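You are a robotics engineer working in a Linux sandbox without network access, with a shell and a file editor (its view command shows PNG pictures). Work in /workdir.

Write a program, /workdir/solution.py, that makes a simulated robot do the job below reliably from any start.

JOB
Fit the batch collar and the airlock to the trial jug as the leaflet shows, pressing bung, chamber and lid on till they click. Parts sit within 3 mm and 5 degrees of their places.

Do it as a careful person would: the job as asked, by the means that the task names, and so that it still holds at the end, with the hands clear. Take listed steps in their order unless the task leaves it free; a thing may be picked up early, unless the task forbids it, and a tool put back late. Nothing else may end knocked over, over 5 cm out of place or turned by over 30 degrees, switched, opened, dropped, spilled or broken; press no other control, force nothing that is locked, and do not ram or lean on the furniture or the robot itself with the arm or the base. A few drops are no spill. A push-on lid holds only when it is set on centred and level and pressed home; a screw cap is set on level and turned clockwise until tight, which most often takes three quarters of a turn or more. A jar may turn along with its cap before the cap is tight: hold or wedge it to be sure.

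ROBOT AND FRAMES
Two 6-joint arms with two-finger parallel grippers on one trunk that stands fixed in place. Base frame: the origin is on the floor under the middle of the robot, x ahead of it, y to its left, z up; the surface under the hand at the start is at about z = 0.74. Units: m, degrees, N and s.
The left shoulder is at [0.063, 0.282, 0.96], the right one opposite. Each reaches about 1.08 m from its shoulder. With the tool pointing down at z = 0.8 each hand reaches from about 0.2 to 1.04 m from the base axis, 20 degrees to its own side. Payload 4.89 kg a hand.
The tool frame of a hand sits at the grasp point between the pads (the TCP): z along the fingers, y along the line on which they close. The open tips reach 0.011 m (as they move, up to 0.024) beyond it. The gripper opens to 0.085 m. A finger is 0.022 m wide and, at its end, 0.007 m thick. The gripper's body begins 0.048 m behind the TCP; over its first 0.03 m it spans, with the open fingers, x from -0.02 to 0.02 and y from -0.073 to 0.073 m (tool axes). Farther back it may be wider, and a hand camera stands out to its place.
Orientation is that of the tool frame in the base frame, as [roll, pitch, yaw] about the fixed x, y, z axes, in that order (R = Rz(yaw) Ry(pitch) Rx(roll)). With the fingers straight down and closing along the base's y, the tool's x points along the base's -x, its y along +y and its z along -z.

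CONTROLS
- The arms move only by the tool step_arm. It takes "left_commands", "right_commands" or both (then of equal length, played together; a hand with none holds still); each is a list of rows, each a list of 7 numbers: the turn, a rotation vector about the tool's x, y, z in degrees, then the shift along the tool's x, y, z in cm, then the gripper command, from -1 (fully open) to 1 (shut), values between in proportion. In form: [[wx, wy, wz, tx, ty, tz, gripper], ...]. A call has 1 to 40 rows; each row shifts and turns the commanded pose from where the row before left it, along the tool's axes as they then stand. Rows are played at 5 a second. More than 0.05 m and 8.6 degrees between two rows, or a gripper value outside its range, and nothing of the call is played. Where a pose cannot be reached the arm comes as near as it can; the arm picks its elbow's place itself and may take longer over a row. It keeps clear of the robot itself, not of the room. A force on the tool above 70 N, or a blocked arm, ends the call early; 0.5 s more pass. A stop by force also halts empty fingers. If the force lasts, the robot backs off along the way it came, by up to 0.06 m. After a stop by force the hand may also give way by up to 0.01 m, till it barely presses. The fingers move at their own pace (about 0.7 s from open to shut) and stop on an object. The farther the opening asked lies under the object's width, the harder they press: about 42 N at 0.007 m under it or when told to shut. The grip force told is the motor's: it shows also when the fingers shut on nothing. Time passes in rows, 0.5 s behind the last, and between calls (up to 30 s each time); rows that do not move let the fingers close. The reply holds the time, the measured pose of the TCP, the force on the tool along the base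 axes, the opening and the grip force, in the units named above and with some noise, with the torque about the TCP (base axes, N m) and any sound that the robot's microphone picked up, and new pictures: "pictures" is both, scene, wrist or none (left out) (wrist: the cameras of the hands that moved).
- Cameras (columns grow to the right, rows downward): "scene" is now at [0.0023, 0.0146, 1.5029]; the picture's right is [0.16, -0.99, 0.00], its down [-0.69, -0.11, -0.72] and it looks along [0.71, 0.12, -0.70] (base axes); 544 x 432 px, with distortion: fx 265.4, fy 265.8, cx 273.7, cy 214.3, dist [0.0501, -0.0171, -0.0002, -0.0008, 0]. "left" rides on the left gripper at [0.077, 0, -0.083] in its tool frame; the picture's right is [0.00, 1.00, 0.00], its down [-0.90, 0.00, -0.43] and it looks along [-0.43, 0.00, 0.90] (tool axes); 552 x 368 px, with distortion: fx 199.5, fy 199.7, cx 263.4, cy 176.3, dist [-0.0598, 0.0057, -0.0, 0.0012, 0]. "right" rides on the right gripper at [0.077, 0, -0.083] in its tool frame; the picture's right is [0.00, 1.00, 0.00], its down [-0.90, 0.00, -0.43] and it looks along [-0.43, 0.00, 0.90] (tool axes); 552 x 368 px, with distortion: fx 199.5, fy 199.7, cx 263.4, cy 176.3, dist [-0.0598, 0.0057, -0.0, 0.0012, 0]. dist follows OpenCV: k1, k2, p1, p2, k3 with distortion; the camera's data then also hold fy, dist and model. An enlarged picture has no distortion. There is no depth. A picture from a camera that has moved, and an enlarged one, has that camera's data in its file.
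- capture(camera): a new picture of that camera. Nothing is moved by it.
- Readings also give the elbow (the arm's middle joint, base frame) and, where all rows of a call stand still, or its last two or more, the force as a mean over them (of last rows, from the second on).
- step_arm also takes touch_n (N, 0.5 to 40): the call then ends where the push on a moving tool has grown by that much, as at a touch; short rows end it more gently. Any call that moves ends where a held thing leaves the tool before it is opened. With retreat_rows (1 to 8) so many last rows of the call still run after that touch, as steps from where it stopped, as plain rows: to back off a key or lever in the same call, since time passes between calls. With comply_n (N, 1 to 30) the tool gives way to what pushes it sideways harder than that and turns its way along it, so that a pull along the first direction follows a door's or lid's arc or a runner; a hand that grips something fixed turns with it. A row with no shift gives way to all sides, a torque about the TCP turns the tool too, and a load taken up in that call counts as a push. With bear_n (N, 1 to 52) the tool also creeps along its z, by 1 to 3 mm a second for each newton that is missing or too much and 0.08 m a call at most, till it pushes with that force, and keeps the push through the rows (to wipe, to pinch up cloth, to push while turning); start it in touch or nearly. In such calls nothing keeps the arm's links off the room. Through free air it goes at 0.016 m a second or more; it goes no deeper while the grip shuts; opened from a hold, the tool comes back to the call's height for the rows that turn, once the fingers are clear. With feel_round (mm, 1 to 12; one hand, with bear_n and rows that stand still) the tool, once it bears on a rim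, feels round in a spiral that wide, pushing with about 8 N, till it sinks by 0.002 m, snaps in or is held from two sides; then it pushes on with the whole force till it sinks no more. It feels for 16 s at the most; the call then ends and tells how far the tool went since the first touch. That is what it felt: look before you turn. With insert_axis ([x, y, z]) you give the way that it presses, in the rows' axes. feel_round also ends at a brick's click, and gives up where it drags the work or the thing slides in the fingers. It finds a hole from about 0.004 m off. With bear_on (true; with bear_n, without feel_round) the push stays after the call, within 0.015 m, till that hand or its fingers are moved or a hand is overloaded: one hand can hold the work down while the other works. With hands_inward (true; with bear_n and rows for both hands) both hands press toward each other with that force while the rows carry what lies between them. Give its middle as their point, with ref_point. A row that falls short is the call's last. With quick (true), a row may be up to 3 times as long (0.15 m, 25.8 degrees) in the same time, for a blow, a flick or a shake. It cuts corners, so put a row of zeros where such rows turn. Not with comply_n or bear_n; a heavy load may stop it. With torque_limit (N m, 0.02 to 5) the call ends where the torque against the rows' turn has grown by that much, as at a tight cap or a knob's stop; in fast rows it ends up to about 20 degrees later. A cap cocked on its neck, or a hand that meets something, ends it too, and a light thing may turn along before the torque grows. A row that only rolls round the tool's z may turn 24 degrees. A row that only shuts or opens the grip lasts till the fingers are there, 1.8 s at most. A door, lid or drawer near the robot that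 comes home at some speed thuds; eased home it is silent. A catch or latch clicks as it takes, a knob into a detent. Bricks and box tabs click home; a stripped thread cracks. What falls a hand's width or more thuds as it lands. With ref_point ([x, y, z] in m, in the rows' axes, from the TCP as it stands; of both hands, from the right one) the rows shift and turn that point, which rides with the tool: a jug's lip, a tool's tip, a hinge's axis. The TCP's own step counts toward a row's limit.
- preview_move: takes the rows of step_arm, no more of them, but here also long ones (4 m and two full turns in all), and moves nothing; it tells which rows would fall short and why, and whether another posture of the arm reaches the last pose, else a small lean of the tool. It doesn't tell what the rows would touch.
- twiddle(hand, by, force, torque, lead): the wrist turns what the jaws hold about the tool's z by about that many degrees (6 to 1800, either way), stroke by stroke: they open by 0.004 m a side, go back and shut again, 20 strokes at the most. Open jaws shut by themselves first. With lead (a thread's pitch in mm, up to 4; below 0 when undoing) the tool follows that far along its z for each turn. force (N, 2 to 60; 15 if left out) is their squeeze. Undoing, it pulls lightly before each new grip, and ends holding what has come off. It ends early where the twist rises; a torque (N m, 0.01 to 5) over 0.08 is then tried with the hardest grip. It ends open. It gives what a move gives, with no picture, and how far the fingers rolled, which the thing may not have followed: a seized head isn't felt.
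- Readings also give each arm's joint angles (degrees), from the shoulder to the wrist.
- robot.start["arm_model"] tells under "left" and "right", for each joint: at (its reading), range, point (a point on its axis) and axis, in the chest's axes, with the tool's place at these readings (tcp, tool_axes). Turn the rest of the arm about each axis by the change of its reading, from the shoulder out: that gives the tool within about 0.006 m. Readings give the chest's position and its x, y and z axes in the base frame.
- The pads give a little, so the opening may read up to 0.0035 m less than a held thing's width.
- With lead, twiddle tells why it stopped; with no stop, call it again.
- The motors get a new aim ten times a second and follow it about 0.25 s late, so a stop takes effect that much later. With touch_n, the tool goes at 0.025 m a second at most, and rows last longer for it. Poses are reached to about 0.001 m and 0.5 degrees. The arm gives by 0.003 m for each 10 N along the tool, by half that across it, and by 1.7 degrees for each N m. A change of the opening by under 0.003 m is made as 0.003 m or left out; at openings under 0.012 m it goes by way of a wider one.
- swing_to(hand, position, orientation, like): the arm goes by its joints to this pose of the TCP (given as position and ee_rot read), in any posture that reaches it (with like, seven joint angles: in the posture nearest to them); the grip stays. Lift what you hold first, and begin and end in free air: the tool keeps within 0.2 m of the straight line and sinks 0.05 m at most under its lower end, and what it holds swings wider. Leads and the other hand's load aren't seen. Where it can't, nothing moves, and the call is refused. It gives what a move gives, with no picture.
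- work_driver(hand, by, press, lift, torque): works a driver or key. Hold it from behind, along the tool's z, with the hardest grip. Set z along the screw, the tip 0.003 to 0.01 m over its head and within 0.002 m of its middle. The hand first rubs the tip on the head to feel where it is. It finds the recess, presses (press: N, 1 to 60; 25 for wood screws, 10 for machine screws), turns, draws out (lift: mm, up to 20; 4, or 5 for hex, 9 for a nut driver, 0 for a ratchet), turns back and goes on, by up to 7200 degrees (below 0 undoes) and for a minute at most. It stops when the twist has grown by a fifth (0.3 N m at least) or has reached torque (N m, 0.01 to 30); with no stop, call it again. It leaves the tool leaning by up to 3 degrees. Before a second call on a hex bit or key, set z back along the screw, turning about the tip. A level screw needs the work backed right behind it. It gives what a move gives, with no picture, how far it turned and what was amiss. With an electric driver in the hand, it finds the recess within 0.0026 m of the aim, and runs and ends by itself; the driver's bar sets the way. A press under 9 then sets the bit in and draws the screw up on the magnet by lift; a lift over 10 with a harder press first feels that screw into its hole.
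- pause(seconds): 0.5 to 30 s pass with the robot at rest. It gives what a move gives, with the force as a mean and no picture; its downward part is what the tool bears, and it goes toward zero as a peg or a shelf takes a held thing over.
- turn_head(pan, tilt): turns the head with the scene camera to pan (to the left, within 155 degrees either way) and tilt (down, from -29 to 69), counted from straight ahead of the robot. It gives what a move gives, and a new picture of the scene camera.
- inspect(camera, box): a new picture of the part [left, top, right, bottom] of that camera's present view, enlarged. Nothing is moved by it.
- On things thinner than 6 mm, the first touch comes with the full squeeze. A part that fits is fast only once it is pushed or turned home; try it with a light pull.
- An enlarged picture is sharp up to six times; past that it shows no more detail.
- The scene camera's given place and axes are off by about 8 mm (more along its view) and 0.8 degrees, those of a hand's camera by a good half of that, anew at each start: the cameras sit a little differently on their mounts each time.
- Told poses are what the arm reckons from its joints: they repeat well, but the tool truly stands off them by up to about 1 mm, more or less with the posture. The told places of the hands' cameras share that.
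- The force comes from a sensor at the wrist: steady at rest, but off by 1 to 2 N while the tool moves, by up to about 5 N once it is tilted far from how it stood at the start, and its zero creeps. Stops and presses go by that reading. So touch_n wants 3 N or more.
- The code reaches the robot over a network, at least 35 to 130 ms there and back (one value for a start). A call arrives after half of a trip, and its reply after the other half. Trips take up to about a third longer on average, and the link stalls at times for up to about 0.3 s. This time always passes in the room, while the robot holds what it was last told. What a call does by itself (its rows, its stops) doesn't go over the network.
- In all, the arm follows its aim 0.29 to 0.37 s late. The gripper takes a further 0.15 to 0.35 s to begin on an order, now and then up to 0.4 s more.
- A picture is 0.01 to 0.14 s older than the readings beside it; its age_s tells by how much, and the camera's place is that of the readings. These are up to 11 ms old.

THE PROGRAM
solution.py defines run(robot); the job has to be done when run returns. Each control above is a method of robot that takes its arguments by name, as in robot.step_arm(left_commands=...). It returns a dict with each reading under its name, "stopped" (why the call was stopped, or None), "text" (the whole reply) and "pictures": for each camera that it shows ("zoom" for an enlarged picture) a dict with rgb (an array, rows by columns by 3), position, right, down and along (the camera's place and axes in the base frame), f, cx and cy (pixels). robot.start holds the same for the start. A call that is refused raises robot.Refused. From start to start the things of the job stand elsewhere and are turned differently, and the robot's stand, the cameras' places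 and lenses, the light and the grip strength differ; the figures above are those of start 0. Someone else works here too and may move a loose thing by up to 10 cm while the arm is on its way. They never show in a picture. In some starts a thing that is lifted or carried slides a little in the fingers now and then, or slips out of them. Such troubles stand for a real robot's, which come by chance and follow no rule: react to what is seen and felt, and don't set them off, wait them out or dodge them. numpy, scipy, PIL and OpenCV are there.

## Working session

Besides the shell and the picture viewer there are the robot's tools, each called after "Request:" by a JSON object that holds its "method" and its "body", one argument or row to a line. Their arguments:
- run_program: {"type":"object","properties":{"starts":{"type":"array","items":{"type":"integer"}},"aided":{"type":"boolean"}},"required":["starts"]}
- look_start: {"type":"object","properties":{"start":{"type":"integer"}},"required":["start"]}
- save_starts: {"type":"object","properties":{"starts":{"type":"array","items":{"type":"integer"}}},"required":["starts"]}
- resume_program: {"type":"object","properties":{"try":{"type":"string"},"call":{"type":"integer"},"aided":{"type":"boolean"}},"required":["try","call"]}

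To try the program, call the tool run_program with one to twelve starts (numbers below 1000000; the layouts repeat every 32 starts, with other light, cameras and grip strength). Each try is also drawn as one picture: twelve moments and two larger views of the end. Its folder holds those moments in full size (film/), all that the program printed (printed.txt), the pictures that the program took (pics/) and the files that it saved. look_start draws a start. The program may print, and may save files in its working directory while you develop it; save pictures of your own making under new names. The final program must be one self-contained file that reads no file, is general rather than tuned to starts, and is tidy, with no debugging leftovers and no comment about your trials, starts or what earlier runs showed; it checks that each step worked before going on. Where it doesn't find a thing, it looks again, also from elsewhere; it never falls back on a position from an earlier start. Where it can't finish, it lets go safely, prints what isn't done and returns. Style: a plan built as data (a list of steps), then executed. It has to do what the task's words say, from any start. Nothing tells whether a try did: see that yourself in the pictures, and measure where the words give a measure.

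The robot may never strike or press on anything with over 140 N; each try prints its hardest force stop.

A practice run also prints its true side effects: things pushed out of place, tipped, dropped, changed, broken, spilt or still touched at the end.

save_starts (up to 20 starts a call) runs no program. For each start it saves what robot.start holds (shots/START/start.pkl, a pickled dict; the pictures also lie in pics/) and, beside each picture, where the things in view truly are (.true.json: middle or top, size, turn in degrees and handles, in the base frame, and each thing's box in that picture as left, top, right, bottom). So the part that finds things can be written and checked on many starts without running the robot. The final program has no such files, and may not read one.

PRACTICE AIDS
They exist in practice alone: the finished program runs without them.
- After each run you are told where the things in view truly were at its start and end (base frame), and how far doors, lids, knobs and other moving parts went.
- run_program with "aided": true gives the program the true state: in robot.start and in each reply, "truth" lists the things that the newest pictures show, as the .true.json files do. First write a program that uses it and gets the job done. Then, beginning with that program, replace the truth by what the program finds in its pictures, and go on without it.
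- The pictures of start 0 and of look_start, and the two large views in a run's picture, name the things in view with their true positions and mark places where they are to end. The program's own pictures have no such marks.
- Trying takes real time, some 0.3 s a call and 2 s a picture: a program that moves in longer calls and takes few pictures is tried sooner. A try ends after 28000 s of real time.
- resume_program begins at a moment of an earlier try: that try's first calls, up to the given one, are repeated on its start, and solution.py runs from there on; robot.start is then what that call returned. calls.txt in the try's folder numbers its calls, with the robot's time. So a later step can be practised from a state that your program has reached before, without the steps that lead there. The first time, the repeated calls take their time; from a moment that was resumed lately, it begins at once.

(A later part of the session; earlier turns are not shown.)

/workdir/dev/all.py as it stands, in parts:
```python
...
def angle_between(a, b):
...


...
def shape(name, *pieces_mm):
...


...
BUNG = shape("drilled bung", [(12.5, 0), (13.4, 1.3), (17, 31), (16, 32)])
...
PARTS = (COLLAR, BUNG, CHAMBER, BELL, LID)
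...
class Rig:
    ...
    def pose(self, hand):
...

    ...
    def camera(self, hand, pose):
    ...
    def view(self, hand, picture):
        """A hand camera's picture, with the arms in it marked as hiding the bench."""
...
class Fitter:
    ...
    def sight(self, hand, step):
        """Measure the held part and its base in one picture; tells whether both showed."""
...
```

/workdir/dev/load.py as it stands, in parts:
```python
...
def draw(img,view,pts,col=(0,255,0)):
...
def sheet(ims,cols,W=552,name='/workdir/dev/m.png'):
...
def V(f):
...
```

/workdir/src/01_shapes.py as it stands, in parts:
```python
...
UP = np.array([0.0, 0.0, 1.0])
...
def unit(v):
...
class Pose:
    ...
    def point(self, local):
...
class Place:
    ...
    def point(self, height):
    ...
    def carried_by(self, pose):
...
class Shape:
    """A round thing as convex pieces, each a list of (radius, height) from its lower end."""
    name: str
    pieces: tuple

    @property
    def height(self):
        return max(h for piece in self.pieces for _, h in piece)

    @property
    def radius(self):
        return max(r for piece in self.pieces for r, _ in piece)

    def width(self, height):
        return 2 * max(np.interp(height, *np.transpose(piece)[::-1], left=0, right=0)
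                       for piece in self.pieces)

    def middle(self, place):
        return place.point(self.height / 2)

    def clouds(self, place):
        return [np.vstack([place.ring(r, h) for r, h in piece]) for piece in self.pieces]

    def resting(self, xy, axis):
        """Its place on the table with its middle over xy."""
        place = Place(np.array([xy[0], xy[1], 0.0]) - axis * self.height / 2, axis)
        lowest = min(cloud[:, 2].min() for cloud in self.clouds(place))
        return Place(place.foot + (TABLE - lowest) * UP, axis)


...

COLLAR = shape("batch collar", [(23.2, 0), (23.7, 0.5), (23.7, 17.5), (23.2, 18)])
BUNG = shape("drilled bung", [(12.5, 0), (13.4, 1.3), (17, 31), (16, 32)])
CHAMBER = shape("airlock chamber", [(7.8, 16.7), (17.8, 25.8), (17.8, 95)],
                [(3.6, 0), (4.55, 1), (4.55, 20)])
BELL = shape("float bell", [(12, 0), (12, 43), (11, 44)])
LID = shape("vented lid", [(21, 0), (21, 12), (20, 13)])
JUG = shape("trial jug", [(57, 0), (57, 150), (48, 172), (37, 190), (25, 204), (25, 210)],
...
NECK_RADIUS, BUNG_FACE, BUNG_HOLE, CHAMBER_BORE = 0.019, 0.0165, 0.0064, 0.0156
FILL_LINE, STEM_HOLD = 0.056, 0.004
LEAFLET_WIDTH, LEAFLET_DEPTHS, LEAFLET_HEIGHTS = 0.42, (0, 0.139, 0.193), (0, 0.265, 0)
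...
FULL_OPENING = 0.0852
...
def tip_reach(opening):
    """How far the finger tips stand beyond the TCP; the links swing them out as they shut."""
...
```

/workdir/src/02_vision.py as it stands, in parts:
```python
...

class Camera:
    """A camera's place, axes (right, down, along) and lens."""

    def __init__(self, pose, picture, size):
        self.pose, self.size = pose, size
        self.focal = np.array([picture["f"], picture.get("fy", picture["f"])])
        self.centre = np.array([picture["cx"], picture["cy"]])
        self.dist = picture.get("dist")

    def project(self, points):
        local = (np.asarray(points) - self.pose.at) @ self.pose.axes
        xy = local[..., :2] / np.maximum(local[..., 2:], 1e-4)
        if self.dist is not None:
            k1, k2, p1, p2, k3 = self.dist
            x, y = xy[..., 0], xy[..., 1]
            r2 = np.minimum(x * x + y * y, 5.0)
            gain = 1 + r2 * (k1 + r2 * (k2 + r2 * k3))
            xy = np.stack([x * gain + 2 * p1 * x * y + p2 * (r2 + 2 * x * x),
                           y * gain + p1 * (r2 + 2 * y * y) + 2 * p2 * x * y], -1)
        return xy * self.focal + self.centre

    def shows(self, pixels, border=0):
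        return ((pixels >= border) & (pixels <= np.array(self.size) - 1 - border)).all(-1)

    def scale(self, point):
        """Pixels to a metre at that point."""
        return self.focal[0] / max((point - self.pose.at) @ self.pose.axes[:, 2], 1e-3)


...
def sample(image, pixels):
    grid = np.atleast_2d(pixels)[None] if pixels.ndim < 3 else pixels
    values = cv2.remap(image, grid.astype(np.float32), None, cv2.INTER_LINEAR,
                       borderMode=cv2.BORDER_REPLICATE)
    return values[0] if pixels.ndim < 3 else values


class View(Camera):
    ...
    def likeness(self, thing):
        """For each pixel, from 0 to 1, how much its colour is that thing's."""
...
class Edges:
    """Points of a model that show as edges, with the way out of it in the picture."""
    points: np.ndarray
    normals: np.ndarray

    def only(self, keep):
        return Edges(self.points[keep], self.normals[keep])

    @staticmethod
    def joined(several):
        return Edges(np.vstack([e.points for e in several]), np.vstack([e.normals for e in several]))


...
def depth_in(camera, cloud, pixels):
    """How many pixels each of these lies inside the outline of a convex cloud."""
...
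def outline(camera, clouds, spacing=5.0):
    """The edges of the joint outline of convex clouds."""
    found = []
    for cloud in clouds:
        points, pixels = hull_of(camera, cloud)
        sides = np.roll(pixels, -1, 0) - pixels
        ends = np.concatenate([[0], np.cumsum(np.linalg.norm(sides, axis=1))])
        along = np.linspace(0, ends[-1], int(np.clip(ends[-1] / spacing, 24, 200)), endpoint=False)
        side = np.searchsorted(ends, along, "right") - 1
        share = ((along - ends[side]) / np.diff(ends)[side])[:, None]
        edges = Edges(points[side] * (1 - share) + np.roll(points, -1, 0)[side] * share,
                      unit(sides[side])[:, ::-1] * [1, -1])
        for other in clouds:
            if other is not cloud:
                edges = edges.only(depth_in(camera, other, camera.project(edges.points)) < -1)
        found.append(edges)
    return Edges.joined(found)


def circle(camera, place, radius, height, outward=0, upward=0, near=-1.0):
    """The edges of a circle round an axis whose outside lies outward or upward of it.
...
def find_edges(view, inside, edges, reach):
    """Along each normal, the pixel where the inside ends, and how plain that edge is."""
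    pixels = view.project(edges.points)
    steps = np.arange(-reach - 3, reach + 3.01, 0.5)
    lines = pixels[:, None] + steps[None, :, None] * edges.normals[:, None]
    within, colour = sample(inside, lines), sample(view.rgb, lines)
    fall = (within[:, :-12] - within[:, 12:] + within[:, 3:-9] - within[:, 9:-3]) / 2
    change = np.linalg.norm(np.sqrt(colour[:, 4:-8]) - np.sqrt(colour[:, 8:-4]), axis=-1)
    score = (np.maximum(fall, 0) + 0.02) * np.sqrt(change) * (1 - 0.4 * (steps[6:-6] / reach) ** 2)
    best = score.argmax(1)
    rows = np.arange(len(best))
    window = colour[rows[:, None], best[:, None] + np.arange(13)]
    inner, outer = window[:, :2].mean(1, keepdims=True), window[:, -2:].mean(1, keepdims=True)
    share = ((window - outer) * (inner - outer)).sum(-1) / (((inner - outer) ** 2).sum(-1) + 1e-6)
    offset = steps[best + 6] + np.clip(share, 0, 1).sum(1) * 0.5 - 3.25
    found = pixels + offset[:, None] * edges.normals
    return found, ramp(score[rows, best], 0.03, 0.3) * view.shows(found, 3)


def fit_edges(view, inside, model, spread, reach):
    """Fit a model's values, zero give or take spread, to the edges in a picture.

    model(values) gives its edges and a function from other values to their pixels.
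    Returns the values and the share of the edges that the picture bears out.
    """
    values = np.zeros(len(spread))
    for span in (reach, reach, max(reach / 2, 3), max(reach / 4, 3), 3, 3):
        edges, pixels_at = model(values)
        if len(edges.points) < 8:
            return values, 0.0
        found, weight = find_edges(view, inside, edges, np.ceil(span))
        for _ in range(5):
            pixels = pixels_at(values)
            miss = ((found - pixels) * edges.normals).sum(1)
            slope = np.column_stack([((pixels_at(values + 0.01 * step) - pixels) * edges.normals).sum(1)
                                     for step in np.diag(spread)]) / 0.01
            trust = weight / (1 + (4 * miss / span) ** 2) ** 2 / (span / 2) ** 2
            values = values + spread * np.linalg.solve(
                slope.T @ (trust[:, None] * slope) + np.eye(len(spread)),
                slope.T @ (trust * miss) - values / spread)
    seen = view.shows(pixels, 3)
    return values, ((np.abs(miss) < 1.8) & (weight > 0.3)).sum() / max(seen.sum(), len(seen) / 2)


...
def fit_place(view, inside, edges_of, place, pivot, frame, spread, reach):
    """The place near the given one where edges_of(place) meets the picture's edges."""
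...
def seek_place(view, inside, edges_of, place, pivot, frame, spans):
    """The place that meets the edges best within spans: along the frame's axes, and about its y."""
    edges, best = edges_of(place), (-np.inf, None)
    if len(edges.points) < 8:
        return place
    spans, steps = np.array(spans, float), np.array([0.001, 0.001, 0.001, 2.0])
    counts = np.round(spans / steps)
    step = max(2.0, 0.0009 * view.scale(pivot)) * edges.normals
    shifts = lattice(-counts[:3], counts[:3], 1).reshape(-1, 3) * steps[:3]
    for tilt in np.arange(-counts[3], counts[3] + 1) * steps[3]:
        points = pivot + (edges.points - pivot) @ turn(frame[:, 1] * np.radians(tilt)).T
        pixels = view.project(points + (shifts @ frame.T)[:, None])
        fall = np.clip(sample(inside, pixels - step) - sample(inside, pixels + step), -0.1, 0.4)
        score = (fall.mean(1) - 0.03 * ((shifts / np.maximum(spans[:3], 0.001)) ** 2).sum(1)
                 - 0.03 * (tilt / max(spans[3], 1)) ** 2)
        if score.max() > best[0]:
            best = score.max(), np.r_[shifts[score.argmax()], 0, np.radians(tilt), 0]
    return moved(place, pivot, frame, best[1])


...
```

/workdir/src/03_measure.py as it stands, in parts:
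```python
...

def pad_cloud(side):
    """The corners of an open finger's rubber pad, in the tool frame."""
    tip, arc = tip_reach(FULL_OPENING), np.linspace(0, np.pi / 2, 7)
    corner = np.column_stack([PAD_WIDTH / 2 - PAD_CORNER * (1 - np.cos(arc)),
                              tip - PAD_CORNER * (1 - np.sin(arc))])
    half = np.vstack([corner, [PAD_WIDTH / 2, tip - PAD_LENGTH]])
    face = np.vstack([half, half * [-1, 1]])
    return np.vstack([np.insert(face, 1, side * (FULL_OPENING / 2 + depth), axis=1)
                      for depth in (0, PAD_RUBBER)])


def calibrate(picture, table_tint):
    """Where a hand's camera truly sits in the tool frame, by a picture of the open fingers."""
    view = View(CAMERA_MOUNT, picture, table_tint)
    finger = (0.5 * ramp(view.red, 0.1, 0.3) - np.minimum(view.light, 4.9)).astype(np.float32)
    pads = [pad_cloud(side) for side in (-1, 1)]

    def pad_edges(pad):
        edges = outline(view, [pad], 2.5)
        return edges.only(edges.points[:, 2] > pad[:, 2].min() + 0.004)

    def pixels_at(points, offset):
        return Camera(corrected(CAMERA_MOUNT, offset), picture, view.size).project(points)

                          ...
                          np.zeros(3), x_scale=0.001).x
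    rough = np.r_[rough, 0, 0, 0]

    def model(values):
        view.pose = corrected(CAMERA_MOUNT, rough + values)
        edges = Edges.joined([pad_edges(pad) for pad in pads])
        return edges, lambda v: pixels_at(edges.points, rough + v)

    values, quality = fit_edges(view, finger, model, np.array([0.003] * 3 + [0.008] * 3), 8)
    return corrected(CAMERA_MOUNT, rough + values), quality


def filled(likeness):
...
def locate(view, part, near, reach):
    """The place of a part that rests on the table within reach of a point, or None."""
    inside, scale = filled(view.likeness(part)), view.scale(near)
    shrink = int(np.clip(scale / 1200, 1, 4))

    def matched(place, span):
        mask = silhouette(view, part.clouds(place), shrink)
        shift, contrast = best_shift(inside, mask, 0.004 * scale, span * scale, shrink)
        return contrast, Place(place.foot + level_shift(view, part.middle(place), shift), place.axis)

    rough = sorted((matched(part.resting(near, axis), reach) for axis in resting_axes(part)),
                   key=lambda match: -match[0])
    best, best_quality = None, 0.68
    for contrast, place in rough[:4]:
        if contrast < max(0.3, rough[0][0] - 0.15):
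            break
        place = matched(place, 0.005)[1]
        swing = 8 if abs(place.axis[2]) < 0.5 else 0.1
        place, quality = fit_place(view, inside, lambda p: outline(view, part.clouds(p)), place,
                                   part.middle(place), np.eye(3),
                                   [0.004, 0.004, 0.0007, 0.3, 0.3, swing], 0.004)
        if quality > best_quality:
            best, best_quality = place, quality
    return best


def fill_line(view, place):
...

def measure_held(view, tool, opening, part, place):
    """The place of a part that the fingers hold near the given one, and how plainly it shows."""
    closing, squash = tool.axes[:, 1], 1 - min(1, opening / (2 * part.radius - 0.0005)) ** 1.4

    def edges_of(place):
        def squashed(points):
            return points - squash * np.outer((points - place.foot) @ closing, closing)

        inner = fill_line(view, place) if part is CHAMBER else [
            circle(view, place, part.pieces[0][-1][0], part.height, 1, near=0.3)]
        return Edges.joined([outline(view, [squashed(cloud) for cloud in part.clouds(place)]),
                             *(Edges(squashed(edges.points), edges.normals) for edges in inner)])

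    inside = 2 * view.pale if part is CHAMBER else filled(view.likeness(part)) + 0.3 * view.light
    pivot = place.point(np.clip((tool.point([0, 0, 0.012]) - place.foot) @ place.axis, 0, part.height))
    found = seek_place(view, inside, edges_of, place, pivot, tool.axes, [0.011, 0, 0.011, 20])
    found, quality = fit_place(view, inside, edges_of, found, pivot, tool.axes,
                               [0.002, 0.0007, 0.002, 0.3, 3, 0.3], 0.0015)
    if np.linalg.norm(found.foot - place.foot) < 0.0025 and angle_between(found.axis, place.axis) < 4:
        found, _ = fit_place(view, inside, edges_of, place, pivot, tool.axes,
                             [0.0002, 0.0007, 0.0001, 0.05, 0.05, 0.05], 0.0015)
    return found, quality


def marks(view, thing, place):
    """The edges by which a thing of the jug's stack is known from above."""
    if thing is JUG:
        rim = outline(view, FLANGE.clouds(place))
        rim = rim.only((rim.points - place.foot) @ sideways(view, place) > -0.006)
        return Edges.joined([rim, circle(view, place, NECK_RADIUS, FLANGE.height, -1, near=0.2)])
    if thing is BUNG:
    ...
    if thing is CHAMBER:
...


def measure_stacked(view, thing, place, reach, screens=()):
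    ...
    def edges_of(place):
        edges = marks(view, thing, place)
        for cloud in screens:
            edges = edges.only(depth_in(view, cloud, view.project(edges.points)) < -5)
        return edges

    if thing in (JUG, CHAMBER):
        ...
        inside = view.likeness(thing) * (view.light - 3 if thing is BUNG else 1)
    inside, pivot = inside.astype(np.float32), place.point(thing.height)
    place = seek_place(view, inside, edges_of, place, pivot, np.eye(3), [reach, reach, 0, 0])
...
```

View /workdir/dev/m.png

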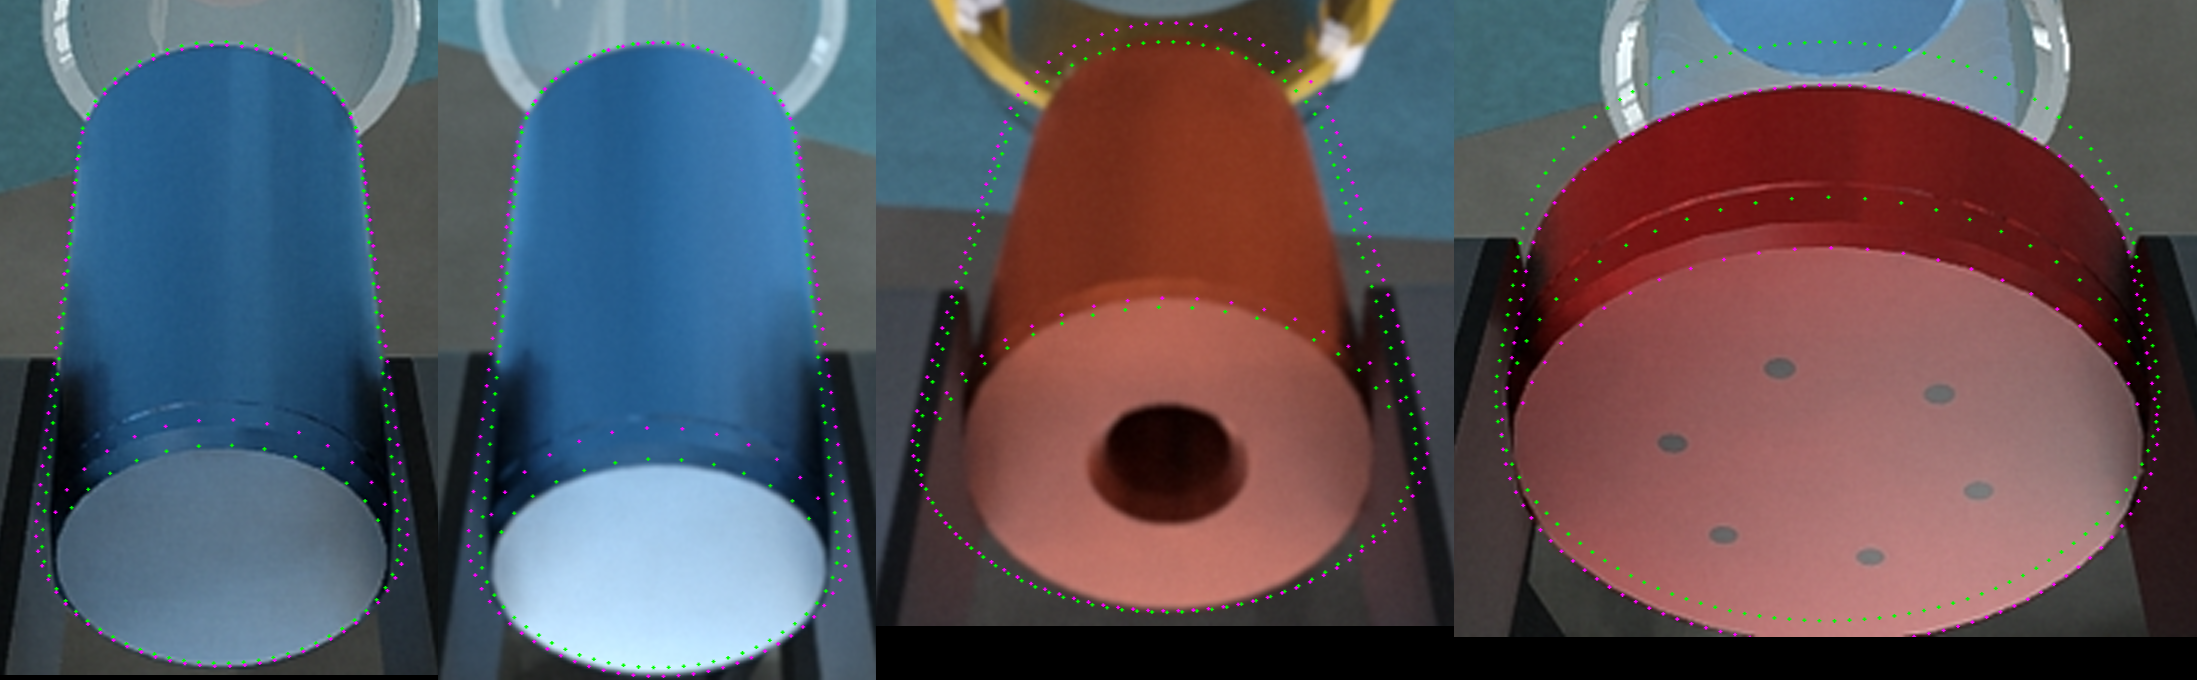

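```bash
cd /workdir && python3 - <<'E'
def sub(f,a,b,n=1):
    s=open(f).read(); assert s.count(a)>=1,(f,a); open(f,'w').write(s.replace(a,b) if n==0 else s.replace(a,b,n))
f='src/02_vision.py'
sub(f,'''    """Points of a model that show as edges, with the way out of it in the picture."""
    points: np.ndarray
    normals: np.ndarray

    def only(self, keep):
        return Edges(self.points[keep], self.normals[keep])

    @staticmethod
    def joined(several):
        return Edges(np.vstack([e.points for e in several]), np.vstack([e.normals for e in several]))
''','''    """Points of a model that show as edges, the way out in the picture, and the image that tells each."""
    points: np.ndarray
    normals: np.ndarray
    cues: np.ndarray = 0

    def __post_init__(self):
        self.cues = np.broadcast_to(self.cues, len(self.points))

    def only(self, keep):
        return Edges(self.points[keep], self.normals[keep], self.cues[keep])

    def clear_of(self, camera, clouds, margin):
        pixels = camera.project(self.points)
        return self.only(np.all([depth_in(camera, cloud, pixels) < -margin for cloud in clouds]
                                + [np.ones(len(pixels), bool)], 0))

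    def read(self, images, pixels):
        """Each edge's own image at its row of pixels."""
        return np.choose(self.cues[:, None], [sample(image, pixels) for image in images])

    @staticmethod
    def joined(several):
        return Edges(*map(np.concatenate, zip(*((e.points, e.normals, e.cues) for e in several))))
''')
sub(f,'''        for other in clouds:
            if other is not cloud:
                edges = edges.only(depth_in(camera, other, camera.project(edges.points)) < -1)
        found.append(edges)
''','''        found.append(edges.clear_of(camera, [rest for rest in clouds if rest is not cloud], 1))
''')
sub(f,'''within, colour = sample(inside, lines), sample(view.rgb, lines)''','''within, colour = edges.read(inside, lines), sample(view.rgb, lines)''')
sub(f,'''    step = max(2.0, 0.0009 * view.scale(pivot)) * edges.normals
''','''    step = max(2.0, 0.0009 * view.scale(pivot)) * edges.normals[:, None]
''')
sub(f,'''        pixels = view.project(points + (shifts @ frame.T)[:, None])
        fall = np.clip(sample(inside, pixels - step) - sample(inside, pixels + step), -0.1, 0.4)
        score = (fall.mean(1) -''','''        pixels = view.project(points[:, None] + shifts @ frame.T)
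        fall = np.clip(edges.read(inside, pixels - step) - edges.read(inside, pixels + step), -0.1, 0.4)
        score = (fall.mean(0) -''')
sub(f,'''    grid = np.atleast_2d(pixels)[None] if pixels.ndim < 3 else pixels
    values = cv2.remap(image, grid.astype(np.float32), None, cv2.INTER_LINEAR,
                       borderMode=cv2.BORDER_REPLICATE)
    return values[0] if pixels.ndim < 3 else values
''','''    return cv2.remap(image.astype(np.float32, copy=False), pixels.astype(np.float32), None,
                     cv2.INTER_LINEAR, borderMode=cv2.BORDER_REPLICATE)
''')
f='src/03_measure.py'
sub(f,'''def pad_cloud(side):
    """The corners of an open finger's rubber pad, in the tool frame."""
    tip, arc = tip_reach(FULL_OPENING),''','''def pad_cloud(side, opening):
    """The corners of a finger's rubber pad, in the tool frame."""
    tip, arc = tip_reach(opening),''')
sub(f,"side * (FULL_OPENING / 2 + depth)","side * (opening / 2 + depth)")
sub(f,"pads = [pad_cloud(side) for side","pads = [pad_cloud(side, FULL_OPENING) for side")
sub(f,"fit_edges(view, finger, model","fit_edges(view, [finger], model")
sub(f,"fit_place(view, inside, lambda p","fit_place(view, [inside], lambda p")
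s=open(f).read()
a=s.index('def measure_held'); b=s.index('def marks')
s=s[:a]+'''def measure_held(view, tool, opening, part, place, sticky=True):
    """The place of a part that the fingers hold near the given one, and how plainly it shows."""
    closing, squash = tool.axes[:, 1], 1 - min(1, opening / (2 * part.radius - 0.0005)) ** 1.4
    pads = [tool.point(pad_cloud(side, opening)) for side in (-1, 1)]

    def edges_of(place):
        def squashed(points):
            return points - squash * np.outer((points - place.foot) @ closing, closing)

        sides = outline(view, [squashed(cloud) for cloud in part.clouds(place)])
        if part is CHAMBER:
            return Edges.joined([sides, *fill_line(view, place)])
        sides = sides.only((sides.points - place.foot) @ place.axis < part.height - 0.002)
        face = circle(view, place, part.face, part.height, 1)
        return Edges.joined([sides.clear_of(view, pads, 3), Edges(squashed(face.points), face.normals, 1)])

    inside = [2 * view.pale] if part is CHAMBER else [filled(view.likeness(part)), view.pale]
    pivot = place.point(np.clip((tool.point([0, 0, 0.012]) - place.foot) @ place.axis, 0, part.height))
    found = seek_place(view, inside, edges_of, place, pivot, tool.axes, [0.011, 0, 0.011, 20])
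    return fit_place(view, inside, edges_of, found, pivot, tool.axes,
                     [0.002, 0.0007, 0.002, 0.3, 3, 0.3], 0.0015)


'''+s[b:]
s=s.replace('''        edges = marks(view, thing, place)
        for cloud in screens:
            edges = edges.only(depth_in(view, cloud, view.project(edges.points)) < -5)
        return edges
''','''        return marks(view, thing, place).clear_of(view, screens, 5)
''')
s=s.replace("inside, pivot = inside.astype(np.float32), place.point(thing.height)","inside, pivot = [inside], place.point(thing.height)")
open(f,'w').write(s)
sub('src/01_shapes.py','''    def width(self, height):''','''    @property
    def face(self):
        """The radius of its upper end."""
        return self.pieces[0][-1][0]

    def width(self, height):''')
E
cat > dev/t_held.py <<'E'
exec(open('/workdir/dev/load.py').read())
def held_views(pats):
    for pat in pats:
        for f in sorted(glob.glob(pat)):
            v=V(f); tr=(v.d['truth'] or {}).get(v.load.part.name)
            if tr: yield f,v,tr
if __name__=='__main__':
    rows={}; ims=[]
    for f,v,tr in held_views(sys.argv[2:]):
        part=v.load.part
        if sys.argv[1] not in ('all',) and sys.argv[1] not in part.name: continue
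        h0=v.load.place.carried_by(v.tool); h,q=measure_held(v,v.tool,v.d['opening'],part,h0)
        fr=np.array([unit(np.cross(v.tool.axes[:,1],UP)),v.tool.axes[:,1],UP]).T
        if (v.pose.at-h.foot)@fr[:,0]<0: fr[:,0]*=-1
        e=(part.middle(h)-tr['centre'])@fr*1e3; t=np.degrees(h.axis@fr)[:2]
        rows.setdefault(part.name,[]).append(np.r_[e,t,q])
        if sys.argv[1]!='all':
            print(f[5:-10],f"o{v.d['opening']:.4f} q{q:.2f} err(cam,y,up)",np.round(e,1),'tilt',np.round(t,1),'true',tr['tilt'],'plan',np.round((part.middle(h0)-tr['centre'])@fr*1e3,1))
            im=v.raw.copy(); draw(im,v,outline(v,part.clouds(h)).points); draw(im,v,circle(v,h,part.face,part.height,1).points,(255,0,255)); ims.append(im)
    for n,r in rows.items(): r=np.array(r); print(f'{n:16s}',len(r),'mean',np.round(r.mean(0),2),'sd',np.round(r.std(0),2),'minq',r[:,5].min().round(2))
    if ims: sheet(ims[:20],4,W=480)
E
for p in collar bung bell lid chamber; do python3 dev/t_held.py $p 'runs/00[89]*/*sight.pkl'; done
```

```text
008_start14/v11 o0.0477 q0.98 err(cam,y,up) [ 0.7 -0.2  1.1] tilt [ 0.1 -0.2] true 0 plan [0.9 0.1 1.4]
008_start14/v12 o0.0477 q0.98 err(cam,y,up) [0.6 0.  1. ] tilt [-0.  -0.2] true 1 plan [0.9 0.3 1.3]
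009_start0/v11 o0.0464 q0.86 err(cam,y,up) [ 1.3  0.  -0.2] tilt [0.7 0. ] true 0 plan [ 1.4 -0.2 -0.1]
009_start0/v12 o0.0464 q0.94 err(cam,y,up) [ 1.2 -0.2  0.3] tilt [0.5 0. ] true 0 plan [ 1.  -0.1  0.2]
009_start1/v13 o0.0460 q0.81 err(cam,y,up) [0.9 0.5 0.8] tilt [0.2 0. ] true 0 plan [0.3 0.3 1. ]
009_start1/v14 o0.0460 q0.83 err(cam,y,up) [ 1.6 -0.2  0.6] tilt [ 0.5 -0. ] true 0 plan [ 1.4 -0.6  0.5]
009_start1/v15 o0.0460 q0.89 err(cam,y,up) [2.3 0.5 1.4] tilt [ 0. -0.] true 1 plan [1.7 0.2 1. ]
009_start1/v16 o0.0460 q0.85 err(cam,y,up) [1.5 0.4 1.2] tilt [0.4 0. ] true 0 plan [1.2 0.1 1.1]
009_start3/v11 o0.0471 q0.99 err(cam,y,up) [0.1 0.8 0.9] tilt [0.4 0. ] true 0 plan [0.1 0.8 1.5]
009_start3/v12 o0.0471 q0.98 err(cam,y,up) [0.4 0.1 0.9] tilt [0.4 0. ] true 0 plan [0.8 0.1 1.4]
009_start4/v11 o0.0476 q0.98 err(cam,y,up) [ 0.3 -0.6  0.3] tilt [ 0.6 -0. ] true 0 plan [ 0.5 -0.6  0.9]
009_start4/v12 o0.0476 q0.96 err(cam,y,up) [0.6 0.1 0.6] tilt [0.5 0. ] true 0 plan [1.1 0.  1.1]
batch collar     12 mean [ 0.97  0.11  0.72  0.34 -0.03  0.92] sd [0.6  0.36 0.42 0.22 0.09 0.07] minq 0.81
008_start14/v16 o0.0291 q0.64 err(cam,y,up) [ 1.6 -0.2  1. ] tilt [ 0.4 -0.1] true 0 plan [ 1.  -0.4  0.7]
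008_start14/v17 o0.0336 q0.97 err(cam,y,up) [ 0.9 -0.   0.7] tilt [ 0.4 -0.2] true 0 plan [1.  0.2 0.7]
009_start0/v26 o0.0289 q0.59 err(cam,y,up) [1.5 1.1 0.2] tilt [0.7 0.1] true 0 plan [1.4 0.6 0.7]
009_start0/v27 o0.0340 q0.75 err(cam,y,up) [-0.2  0.3 -1.1] tilt [0.2 0.1] true 0 plan [4.  0.3 2.4]
009_start0/v28 o0.0340 q0.95 err(cam,y,up) [ 1.8 -0.3  0.5] tilt [-0.1  0.1] true 1 plan [ 2.  -0.3  0.7]
009_start1/v20 o0.0279 q0.48 err(cam,y,up) [3.1 0.2 2.2] tilt [-0.2  0. ] true 1 plan [ 0.8 -0.2  1. ]
009_start1/v21 o0.0332 q0.90 err(cam,y,up) [1.5 0.4 1.7] tilt [1.2 0.2] true 1 plan [5.4 0.7 3.5]
009_start3/v16 o0.0288 q0.68 err(cam,y,up) [2.7 0.8 2.3] tilt [-0.2  0.1] true 1 plan [1.  0.3 1.3]
009_start3/v17 o0.0336 q0.91 err(cam,y,up) [1.7 0.5 2. ] tilt [ 1.3 -0.2] true 1 plan [4.6 0.6 3.9]
009_start3/v18 o0.0339 q0.98 err(cam,y,up) [0.7 0.3 1.4] tilt [-0.2 -0.3] true 1 plan [1.  0.3 1.6]
009_start4/v16 o0.0293 q0.62 err(cam,y,up) [1.6 0.3 1.5] tilt [0.5 0.1] true 1 plan [ 0.7 -0.   1.2]
009_start4/v17 o0.0336 q0.94 err(cam,y,up) [ 1.5 -0.6  1.4] tilt [1.1 0.1] true 1 plan [ 4.  -0.5  3. ]
009_start4/v18 o0.0336 q0.99 err(cam,y,up) [ 1.  -0.2  1.5] tilt [-0.1  0.2] true 1 plan [ 1.4 -0.3  1.8]
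drilled bung     13 mean [1.49 0.19 1.19 0.38 0.02 0.8 ] sd [0.79 0.44 0.9  0.51 0.15 0.17] minq 0.48
008_start14/v26 o0.0237 q0.97 err(cam,y,up) [-0.6 -0.5  0.7] tilt [0.8 0.1] true 0 plan [-1.3 -1.2  0.7]
008_start14/v27 o0.0237 q0.95 err(cam,y,up) [-0.  -0.5  0.3] tilt [0.9 0. ] true 0 plan [-0.8 -1.3  0.3]
009_start0/v37 o0.0236 q0.99 err(cam,y,up) [-0.3  0.3 -0.3] tilt [-0.1  0. ] true 0 plan [ 0.   0.2 -0.3]
009_start0/v38 o0.0236 q0.86 err(cam,y,up) [ 0.6 -0.1  0.9] tilt [-2.3  0. ] true 4 plan [ 2.2 -0.1  2.7]
009_start1/v30 o0.0231 q0.80 err(cam,y,up) [ 1.  -0.2  0.2] tilt [ 0.2 -0.1] true 1 plan [ 0.3 -0.3 -1. ]
009_start1/v31 o0.0231 q0.86 err(cam,y,up) [3.5 0.3 3.3] tilt [-0.7 -0.1] true 6 plan [3.9 0.3 3.8]
float bell       6 mean [ 0.71 -0.11  0.85 -0.21  0.01  0.9 ] sd [1.34 0.34 1.15 1.1  0.07 0.07] minq 0.8
008_start14/v31 o0.0420 q0.98 err(cam,y,up) [-0.7  0.2 -0.7] tilt [0.5 0.1] true 0 plan [-0.2  0.5 -0.6]
008_start14/v32 o0.0420 q1.00 err(cam,y,up) [-0.8  0.  -0.3] tilt [0.8 0.1] true 1 plan [-0.3  0.3 -0.1]
009_start0/v42 o0.0412 q0.95 err(cam,y,up) [-0.3  0.4 -0.2] tilt [-2.1 -0.1] true 2 plan [ 2.   0.3 -1. ]
009_start0/v43 o0.0412 q0.92 err(cam,y,up) [-0.8  0.7  0.4] tilt [-1.3 -0.1] true 2 plan [ 1.2  0.7 -0.4]
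009_start0/v44 o0.0412 q0.96 err(cam,y,up) [-0.6 -0.3  0. ] tilt [-1.9 -0.1] true 2 plan [ 1.5 -0.5 -0.8]
009_start0/v45 o0.0412 q0.94 err(cam,y,up) [-0.1 -0.4 -0. ] tilt [-2.  -0.1] true 2 plan [ 1.7 -0.8 -1.1]
009_start1/v35 o0.0420 q0.95 err(cam,y,up) [-1.4 -0.1 -0.6] tilt [0.6 0. ] true 0 plan [-0.5 -0.2 -0.1]
009_start1/v36 o0.0420 q0.97 err(cam,y,up) [-1.3 -0.  -0.6] tilt [0.4 0. ] true 0 plan [-0.5 -0.  -0.1]
vented lid       8 mean [-0.75  0.06 -0.24 -0.61 -0.01  0.96] sd [0.39 0.34 0.36 1.21 0.09 0.02] minq 0.92
008_start14/v21 o0.0348 q0.73 err(cam,y,up) [-1.1 -0.4 -0.1] tilt [-0.8 -0.1] true 1 plan [-1.6 -0.8  0.1]
008_start14/v22 o0.0348 q0.65 err(cam,y,up) [-1.2 -0.8  0.2] tilt [-0.7 -0. ] true 1 plan [-1.3 -1.   0.5]
009_start0/v32 o0.0355 q0.72 err(cam,y,up) [-0.3 -0.   0.3] tilt [-1.8 -0.1] true 1 plan [-1.2  0.   0.6]
009_start0/v33 o0.0355 q0.76 err(cam,y,up) [ 0.8 -0.1 -0. ] tilt [-1.9 -0.1] true 1 plan [-0.2 -0.1  0.2]
009_start1/v25 o0.0353 q0.73 err(cam,y,up) [-2.7  0.3 -0.2] tilt [10.2  0. ] true 13 plan [12.   0.3 -0.8]
009_start1/v26 o0.0353 q0.75 err(cam,y,up) [-2.  -0.4  0.2] tilt [-1.3  0.1] true 2 plan [-2.1 -0.4 -0. ]
009_start4/v22 o0.0356 q0.63 err(cam,y,up) [0.2 0.3 0.6] tilt [-1.3 -0.1] true 1 plan [-0.3 -0.3  0.6]
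009_start4/v23 o0.0356 q0.65 err(cam,y,up) [ 0.  -0.2  0.2] tilt [-1.2 -0. ] true 0 plan [-0.4 -0.2  0.2]
009_start4/v24 o0.0356 q0.63 err(cam,y,up) [-0.3  0.4 -0.3] tilt [-1.3  0.1] true 1 plan [-1.   0.5 -0.1]
009_start4/v25 o0.0356 q0.67 err(cam,y,up) [0.4 0.4 0.5] tilt [-2.9  0.1] true 0 plan [-0.7  0.6  0.4]
airlock chamber  10 mean [-0.61 -0.05  0.14 -0.28 -0.02  0.69] sd [1.04 0.37 0.29 3.55 0.08 0.05] minq 0.63
```

```bash
cd /workdir && cat > dev/t.py <<'E'
__name__='x'; exec(open('/workdir/dev/t_held.py').read())
ims=[]
for f in ('runs/009_start0/v38','runs/009_start1/v30','runs/009_start1/v31','runs/009_start1/v20'):
    v=V(f); part=v.load.part; tr=v.d['truth'][part.name]
    h0=v.load.place.carried_by(v.tool)
    h,q=measure_held(v,v.tool,v.d['opening'],part,h0); print('  fit',part.middle(h),h.axis,q,tr['centre'],tr['tilt'],v.d['opening'])
    k=3; im=cv2.resize(v.raw,None,fx=k,fy=k,interpolation=cv2.INTER_CUBIC)
    sq=1-min(1,v.d['opening']/(2*part.radius-.0005))**1.4; y=v.tool.axes[:,1]; S=lambda p:p-sq*np.outer((p-h.foot)@y,y)
    pts=np.vstack([outline(v,[S(c) for c in part.clouds(h)]).points,S(circle(v,h,part.face,part.height,1).points)])
    for u in (v.project(pts)+.5)*k-.5: cv2.circle(im,(int(u[0]*8),int(u[1]*8)),10,(255,0,255),-1,cv2.LINE_AA,3)
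    p=(v.project(np.vstack(part.clouds(h0)))*k).astype(int); x0,y0=np.maximum(p.min(0)-40,0); x1,y1=p.max(0)+40
    ims.append(im[y0:y1,x0:x1])
H=max(i.shape[0] for i in ims); cv2.imwrite('dev/m.png',np.hstack([np.pad(i,((0,H-i.shape[0]),(0,0),(0,0))) for i in ims])[...,::-1])
E
python3 dev/t.py
```

```text
  fit [0.7924 0.0501 1.1059] [ 0.039  -0.0119  0.9992] 0.8586956521739131 [0.793, 0.05, 1.105] 4 0.0236
  fit [ 0.7901 -0.1005  1.1192] [-0.0027 -0.0029  1.    ] 0.8 [0.791, -0.1, 1.119] 1 0.0231
  fit [ 0.7906 -0.0998  1.1073] [0.0128 0.0015 0.9999] 0.8636363636363636 [0.794, -0.099, 1.104] 6 0.0231
  fit [ 0.7884 -0.0993  1.0182] [ 0.0032 -0.0009  1.    ] 0.47706422018348627 [0.791, -0.101, 1.016] 1 0.0279
```

View /workdir/dev/m.png

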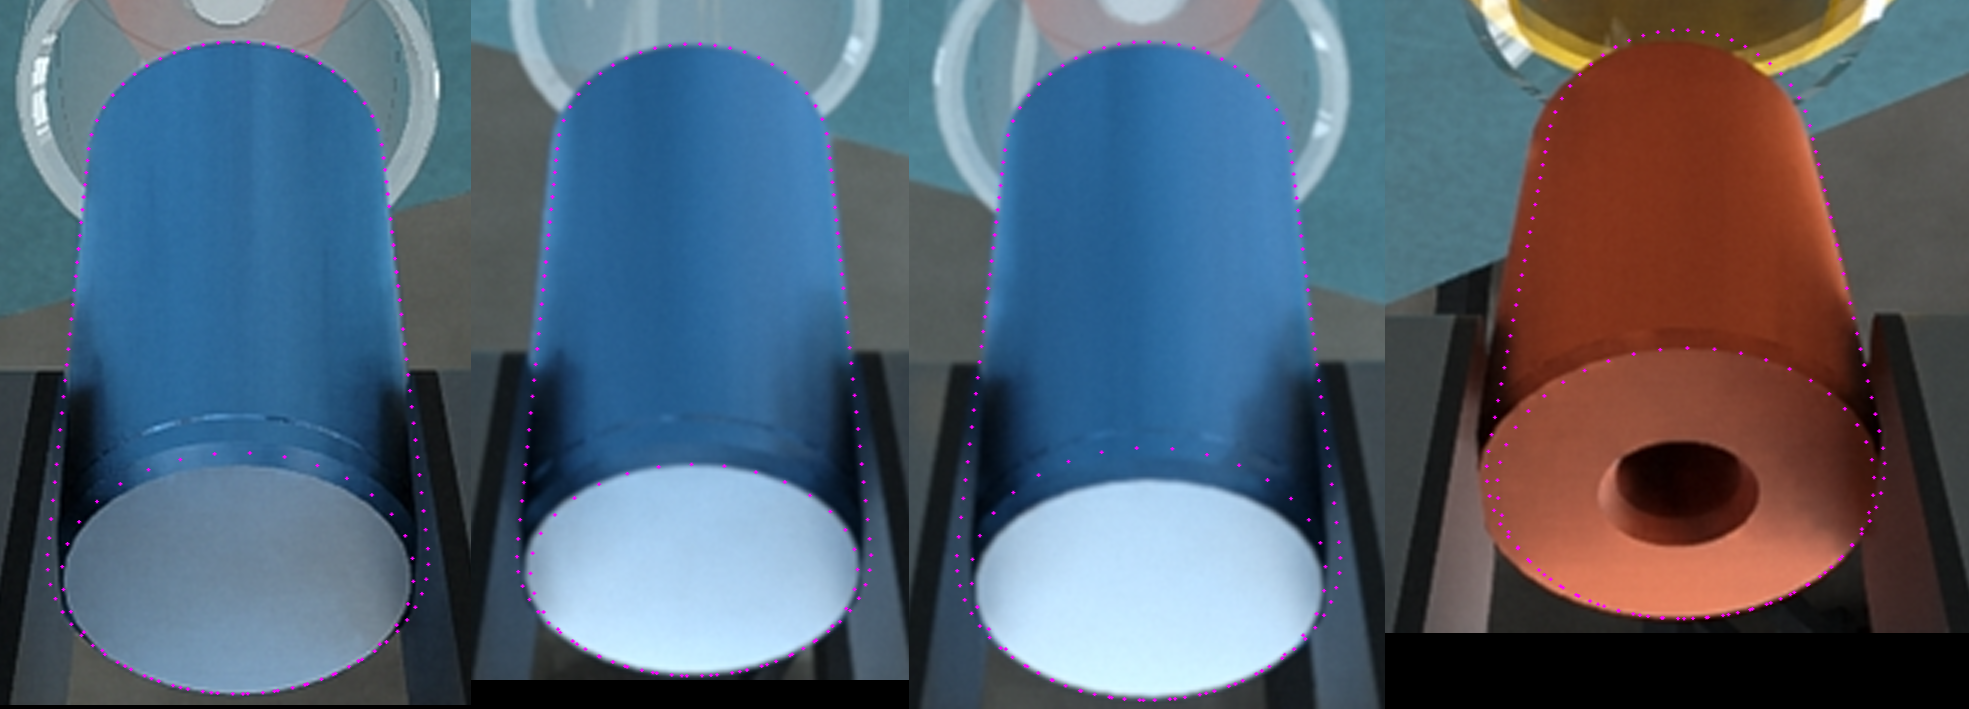

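```bash
cd /workdir && python3 - <<'E'
def sub(f,a,b,n=1):
    s=open(f).read(); assert s.count(a)>=1,(f,a); open(f,'w').write(s.replace(a,b) if n==0 else s.replace(a,b,n))
sub('src/02_vision.py',"trust = weight / (1 + (4 * miss / span) ** 2) ** 2 / (span / 2) ** 2","trust = weight / (1 + (KK * miss / span) ** 2) ** 2 / max(1.5, span / VV) ** 2")
sub('src/02_vision.py',"class Camera:","KK, VV = 2.5, 5\nclass Camera:")
sub('src/03_measure.py',"1 - min(1, opening / (2 * part.radius - 0.0005)) ** 1.4","SQ if opening < 2 * part.radius - 0.003 else 0")
sub('src/03_measure.py',"def pad_cloud","SQ = 0.18\ndef pad_cloud")
E
cat > dev/t.py <<'E'
__name__='x'; exec(open('/workdir/dev/t_held.py').read())
D=list(held_views(['runs/00[89]*/*sight.pkl']))
def err(v,tr):
    part=v.load.part; h0=v.load.place.carried_by(v.tool); h,q=measure_held(v,v.tool,v.d['opening'],part,h0)
    fr=np.array([unit(np.cross(v.tool.axes[:,1],UP)),v.tool.axes[:,1],UP]).T
    if (v.pose.at-h.foot)@fr[:,0]<0: fr[:,0]*=-1
    return np.r_[(part.middle(h)-tr['centre'])@fr*1e3,angle_between(h.axis,UP)-tr['tilt'],q]
for f,v,tr in D:
    if v.load.part is BUNG and v.d['opening']<.031:
        out=[]
        for SQ in (.14,.16,.18,.2,.22): e=err(v,tr); out.append(f'{e[4]:.2f}({e[0]:.1f})')
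        print(f[5:-10],v.d['opening'],*out)
SQ=.18
for KK,VV in ((4,2),(4,5),(2.5,2),(2.5,5),(2,10),(1.5,5)):
    print(KK,VV)
    for p in PARTS:
        r=np.array([err(v,tr) for f,v,tr in D if v.load.part is p]); print('  ',p.name[-6:],np.round(r.mean(0),2),np.round(r.std(0),2))
E
python3 dev/t.py
```

```text
008_start14/v16 0.0291 0.98(1.0) 0.93(1.9) 0.75(4.4) 0.71(6.4) 0.63(7.8)
009_start0/v26 0.0289 0.92(0.8) 0.92(1.9) 0.92(3.1) 0.74(5.4) 0.67(7.5)
009_start1/v20 0.0279 0.90(-0.4) 0.90(0.8) 0.86(1.5) 0.61(1.3) 0.65(6.5)
009_start3/v16 0.0288 0.98(1.3) 0.96(2.2) 0.79(2.7) 0.69(5.3) 0.70(7.8)
009_start4/v16 0.0293 0.92(1.4) 0.90(2.1) 0.69(5.1) 0.64(7.0) 0.56(8.6)
4 2
   collar [0.65 0.05 0.48 0.39 0.96] [0.29 0.36 0.43 0.44 0.02]
   d bung [ 1.3   0.12  1.1  -0.1   0.83] [0.62 0.46 0.81 0.5  0.14]
   hamber [-0.62 -0.01  0.13  0.3   0.7 ] [1.05 0.31 0.29 1.36 0.05]
   t bell [ 0.45 -0.14  0.57 -0.74  0.93] [0.89 0.36 0.71 1.67 0.07]
   ed lid [-0.98  0.05 -0.46  0.05  0.98] [0.27 0.33 0.21 0.44 0.02]
4 5
   collar [0.65 0.05 0.48 0.39 0.96] [0.29 0.36 0.43 0.44 0.02]
   d bung [ 1.56  0.07  1.27 -0.17  0.84] [0.92 0.44 0.83 0.47 0.13]
   hamber [-0.62 -0.01  0.13  0.3   0.7 ] [1.05 0.31 0.29 1.36 0.05]
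   t bell [ 0.09 -0.14  0.23 -0.03  0.99] [0.53 0.35 0.35 0.79 0.02]
   ed lid [-0.98  0.05 -0.46  0.05  0.98] [0.27 0.33 0.21 0.45 0.02]
2.5 2
   collar [0.65 0.04 0.48 0.4  0.96] [0.29 0.36 0.44 0.44 0.02]
   d bung [ 1.98  0.02  1.64 -0.02  0.89] [1.25 0.44 0.91 0.56 0.1 ]
   hamber [-0.59 -0.01  0.17  0.29  0.72] [1.05 0.31 0.27 1.55 0.05]
   t bell [ 0.12 -0.13  0.24  0.02  0.99] [0.48 0.34 0.34 0.78 0.02]
   ed lid [-0.92  0.06 -0.42  0.03  0.98] [0.22 0.33 0.21 0.41 0.02]
2.5 5
   collar [0.65 0.04 0.48 0.4  0.96] [0.29 0.36 0.44 0.44 0.02]
   d bung [2.04 0.02 1.68 0.   0.89] [1.34 0.44 0.97 0.57 0.09]
   hamber [-0.59 -0.01  0.17  0.28  0.72] [1.05 0.32 0.27 1.55 0.05]
   t bell [ 0.12 -0.13  0.24  0.02  0.99] [0.48 0.34 0.35 0.78 0.02]
   ed lid [-0.92  0.06 -0.42  0.03  0.98] [0.22 0.33 0.21 0.41 0.02]
2 10
   collar [0.65 0.04 0.47 0.41 0.96] [0.29 0.36 0.44 0.45 0.02]
   d bung [2.07 0.02 1.72 0.02 0.9 ] [1.32 0.43 0.98 0.55 0.09]
   hamber [-0.58 -0.02  0.18  0.28  0.74] [0.99 0.33 0.25 1.41 0.03]
   t bell [ 0.13 -0.13  0.24  0.03  0.99] [0.48 0.34 0.35 0.77 0.02]
   ed lid [-0.9   0.06 -0.4   0.03  0.98] [0.21 0.33 0.22 0.4  0.01]
1.5 5
   collar [0.64 0.04 0.46 0.42 0.96] [0.29 0.36 0.45 0.45 0.02]
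   d bung [ 1.99  0.02  1.68 -0.    0.91] [1.13 0.42 0.88 0.56 0.07]
   hamber [-0.49 -0.04  0.22  0.49  0.74] [1.01 0.33 0.26 1.58 0.02]
   t bell [ 0.14 -0.13  0.25  0.03  0.99] [0.47 0.34 0.34 0.77 0.02]
   ed lid [-0.88  0.06 -0.39  0.03  0.98] [0.2  0.33 0.22 0.4  0.01]
```

```bash
cd /workdir && python3 - <<'E'
def sub(f,a,b,n=1):
    s=open(f).read(); assert s.count(a)>=1,(f,a); open(f,'w').write(s.replace(a,b) if n==0 else s.replace(a,b,n))
sub('src/02_vision.py',"trust = weight / (1 + (KK * miss / span) ** 2) ** 2 / max(1.5, span / VV) ** 2","trust = weight / (1 + (2.2 * miss / span) ** 2) ** 2 / max(1.5, span / 5) ** 2")
sub('src/02_vision.py',"KK, VV = 2.5, 5\n","")
sub('src/03_measure.py',"SQ if opening < 2 * part.radius - 0.003 else 0","BUNG_SQUASH * (part is BUNG and opening < 0.031)")
sub('src/03_measure.py',"SQ = 0.18\n","")
sub('src/03_measure.py',", sticky=True","")
sub('src/01_shapes.py',"FILL_LINE, STEM_HOLD = 0.056, 0.004","FILL_LINE, STEM_HOLD, BUNG_SQUASH = 0.056, 0.004, 0.145")
sub('src/01_shapes.py',"(23.2, 0), (23.7, 0.5), (23.7, 17.5), (23.2, 18)","(23.4, 0), (23.8, 0.5), (23.8, 17.5), (23.4, 18)")
sub('src/01_shapes.py',"(17, 31), (16, 32)","(17, 31), (16.25, 32)")
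sub('src/01_shapes.py',"(21, 12), (20, 13)","(21, 12), (19.8, 13)")
E
python3 dev/t_held.py all 'runs/00[89]*/*sight.pkl'
cat > dev/t.py <<'E'
__name__='x'; exec(open('/workdir/dev/t_held.py').read())
ims=[]
for f in ('runs/008_start14/v22','runs/009_start0/v33','runs/009_start1/v26','runs/009_start4/v23','runs/009_start4/v25'):
    v=V(f); part=v.load.part; tr=v.d['truth'][part.name]
    h0=v.load.place.carried_by(v.tool)
    h,q=measure_held(v,v.tool,v.d['opening'],part,h0); print('  fit',part.middle(h),h.axis,q,tr['centre'],tr['tilt'],tr['foot_top_z'],np.degrees(np.arccos(-v.tool.axes[2,2])))
    k=3; im=cv2.resize(v.raw,None,fx=k,fy=k,interpolation=cv2.INTER_CUBIC)
    pts=Edges.joined([outline(v,part.clouds(h)),*fill_line(v,h)]).points
    for u in (v.project(pts)+.5)*k-.5: cv2.circle(im,(int(u[0]*8),int(u[1]*8)),10,(255,0,255),-1,cv2.LINE_AA,3)
    p=(v.project(np.vstack(part.clouds(h0)))*k).astype(int); x0,y0=np.maximum(p.min(0)-[40,140],0); x1,y1=p.max(0)+40
    ims.append(im[y0:y1,x0:x1])
H=max(i.shape[0] for i in ims); cv2.imwrite('dev/m.png',np.hstack([np.pad(i,((0,H-i.shape[0]),(0,0),(0,0))) for i in ims])[...,::-1])
E
python3 dev/t.py
```

```text
batch collar     12 mean [ 0.3   0.04  0.18  0.25 -0.06  0.95] sd [0.3  0.36 0.43 0.23 0.09 0.03] minq 0.92
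drilled bung     13 mean [ 0.8   0.03  0.6  -0.05 -0.01  0.94] sd [0.44 0.41 0.6  0.46 0.27 0.03] minq 0.88
airlock chamber  10 mean [-0.6  -0.01  0.16 -0.32 -0.01  0.72] sd [0.99 0.33 0.26 3.42 0.14 0.05] minq 0.63
float bell       6 mean [ 0.13 -0.13  0.24 -1.18  0.    0.99] sd [0.48 0.34 0.35 2.37 0.02 0.02] minq 0.95
vented lid       8 mean [-0.75  0.08 -0.18 -0.16 -0.04  0.95] sd [0.23 0.33 0.21 1.05 0.12 0.02] minq 0.92
  fit [ 0.7397 -0.049   1.0552] [ 0.0191 -0.0172  0.9997] 0.7365269461077845 [0.739, -0.048, 1.055] 1 [1.007, 1.103] 44.900350285021474
  fit [0.7894 0.0516 1.055 ] [ 0.0145 -0.0327  0.9994] 0.7669172932330827 [0.79, 0.051, 1.055] 1 [1.007, 1.103] 75.00233822567789
  fit [ 0.789  -0.1004  1.0563] [ 0.0064 -0.0057  1.    ] 0.78125 [0.788, -0.099, 1.056] 2 [1.008, 1.105] 54.600558150215164
  fit [ 0.7901 -0.1502  1.0552] [0.0133 0.0245 0.9996] 0.7293233082706767 [0.79, -0.15, 1.055] 0 [1.007, 1.102] 75.00149648105463
  fit [ 0.7896 -0.1517  1.0553] [0.012  0.022  0.9997] 0.706766917293233 [0.79, -0.152, 1.055] 0 [1.007, 1.103] 75.10037151513599
```

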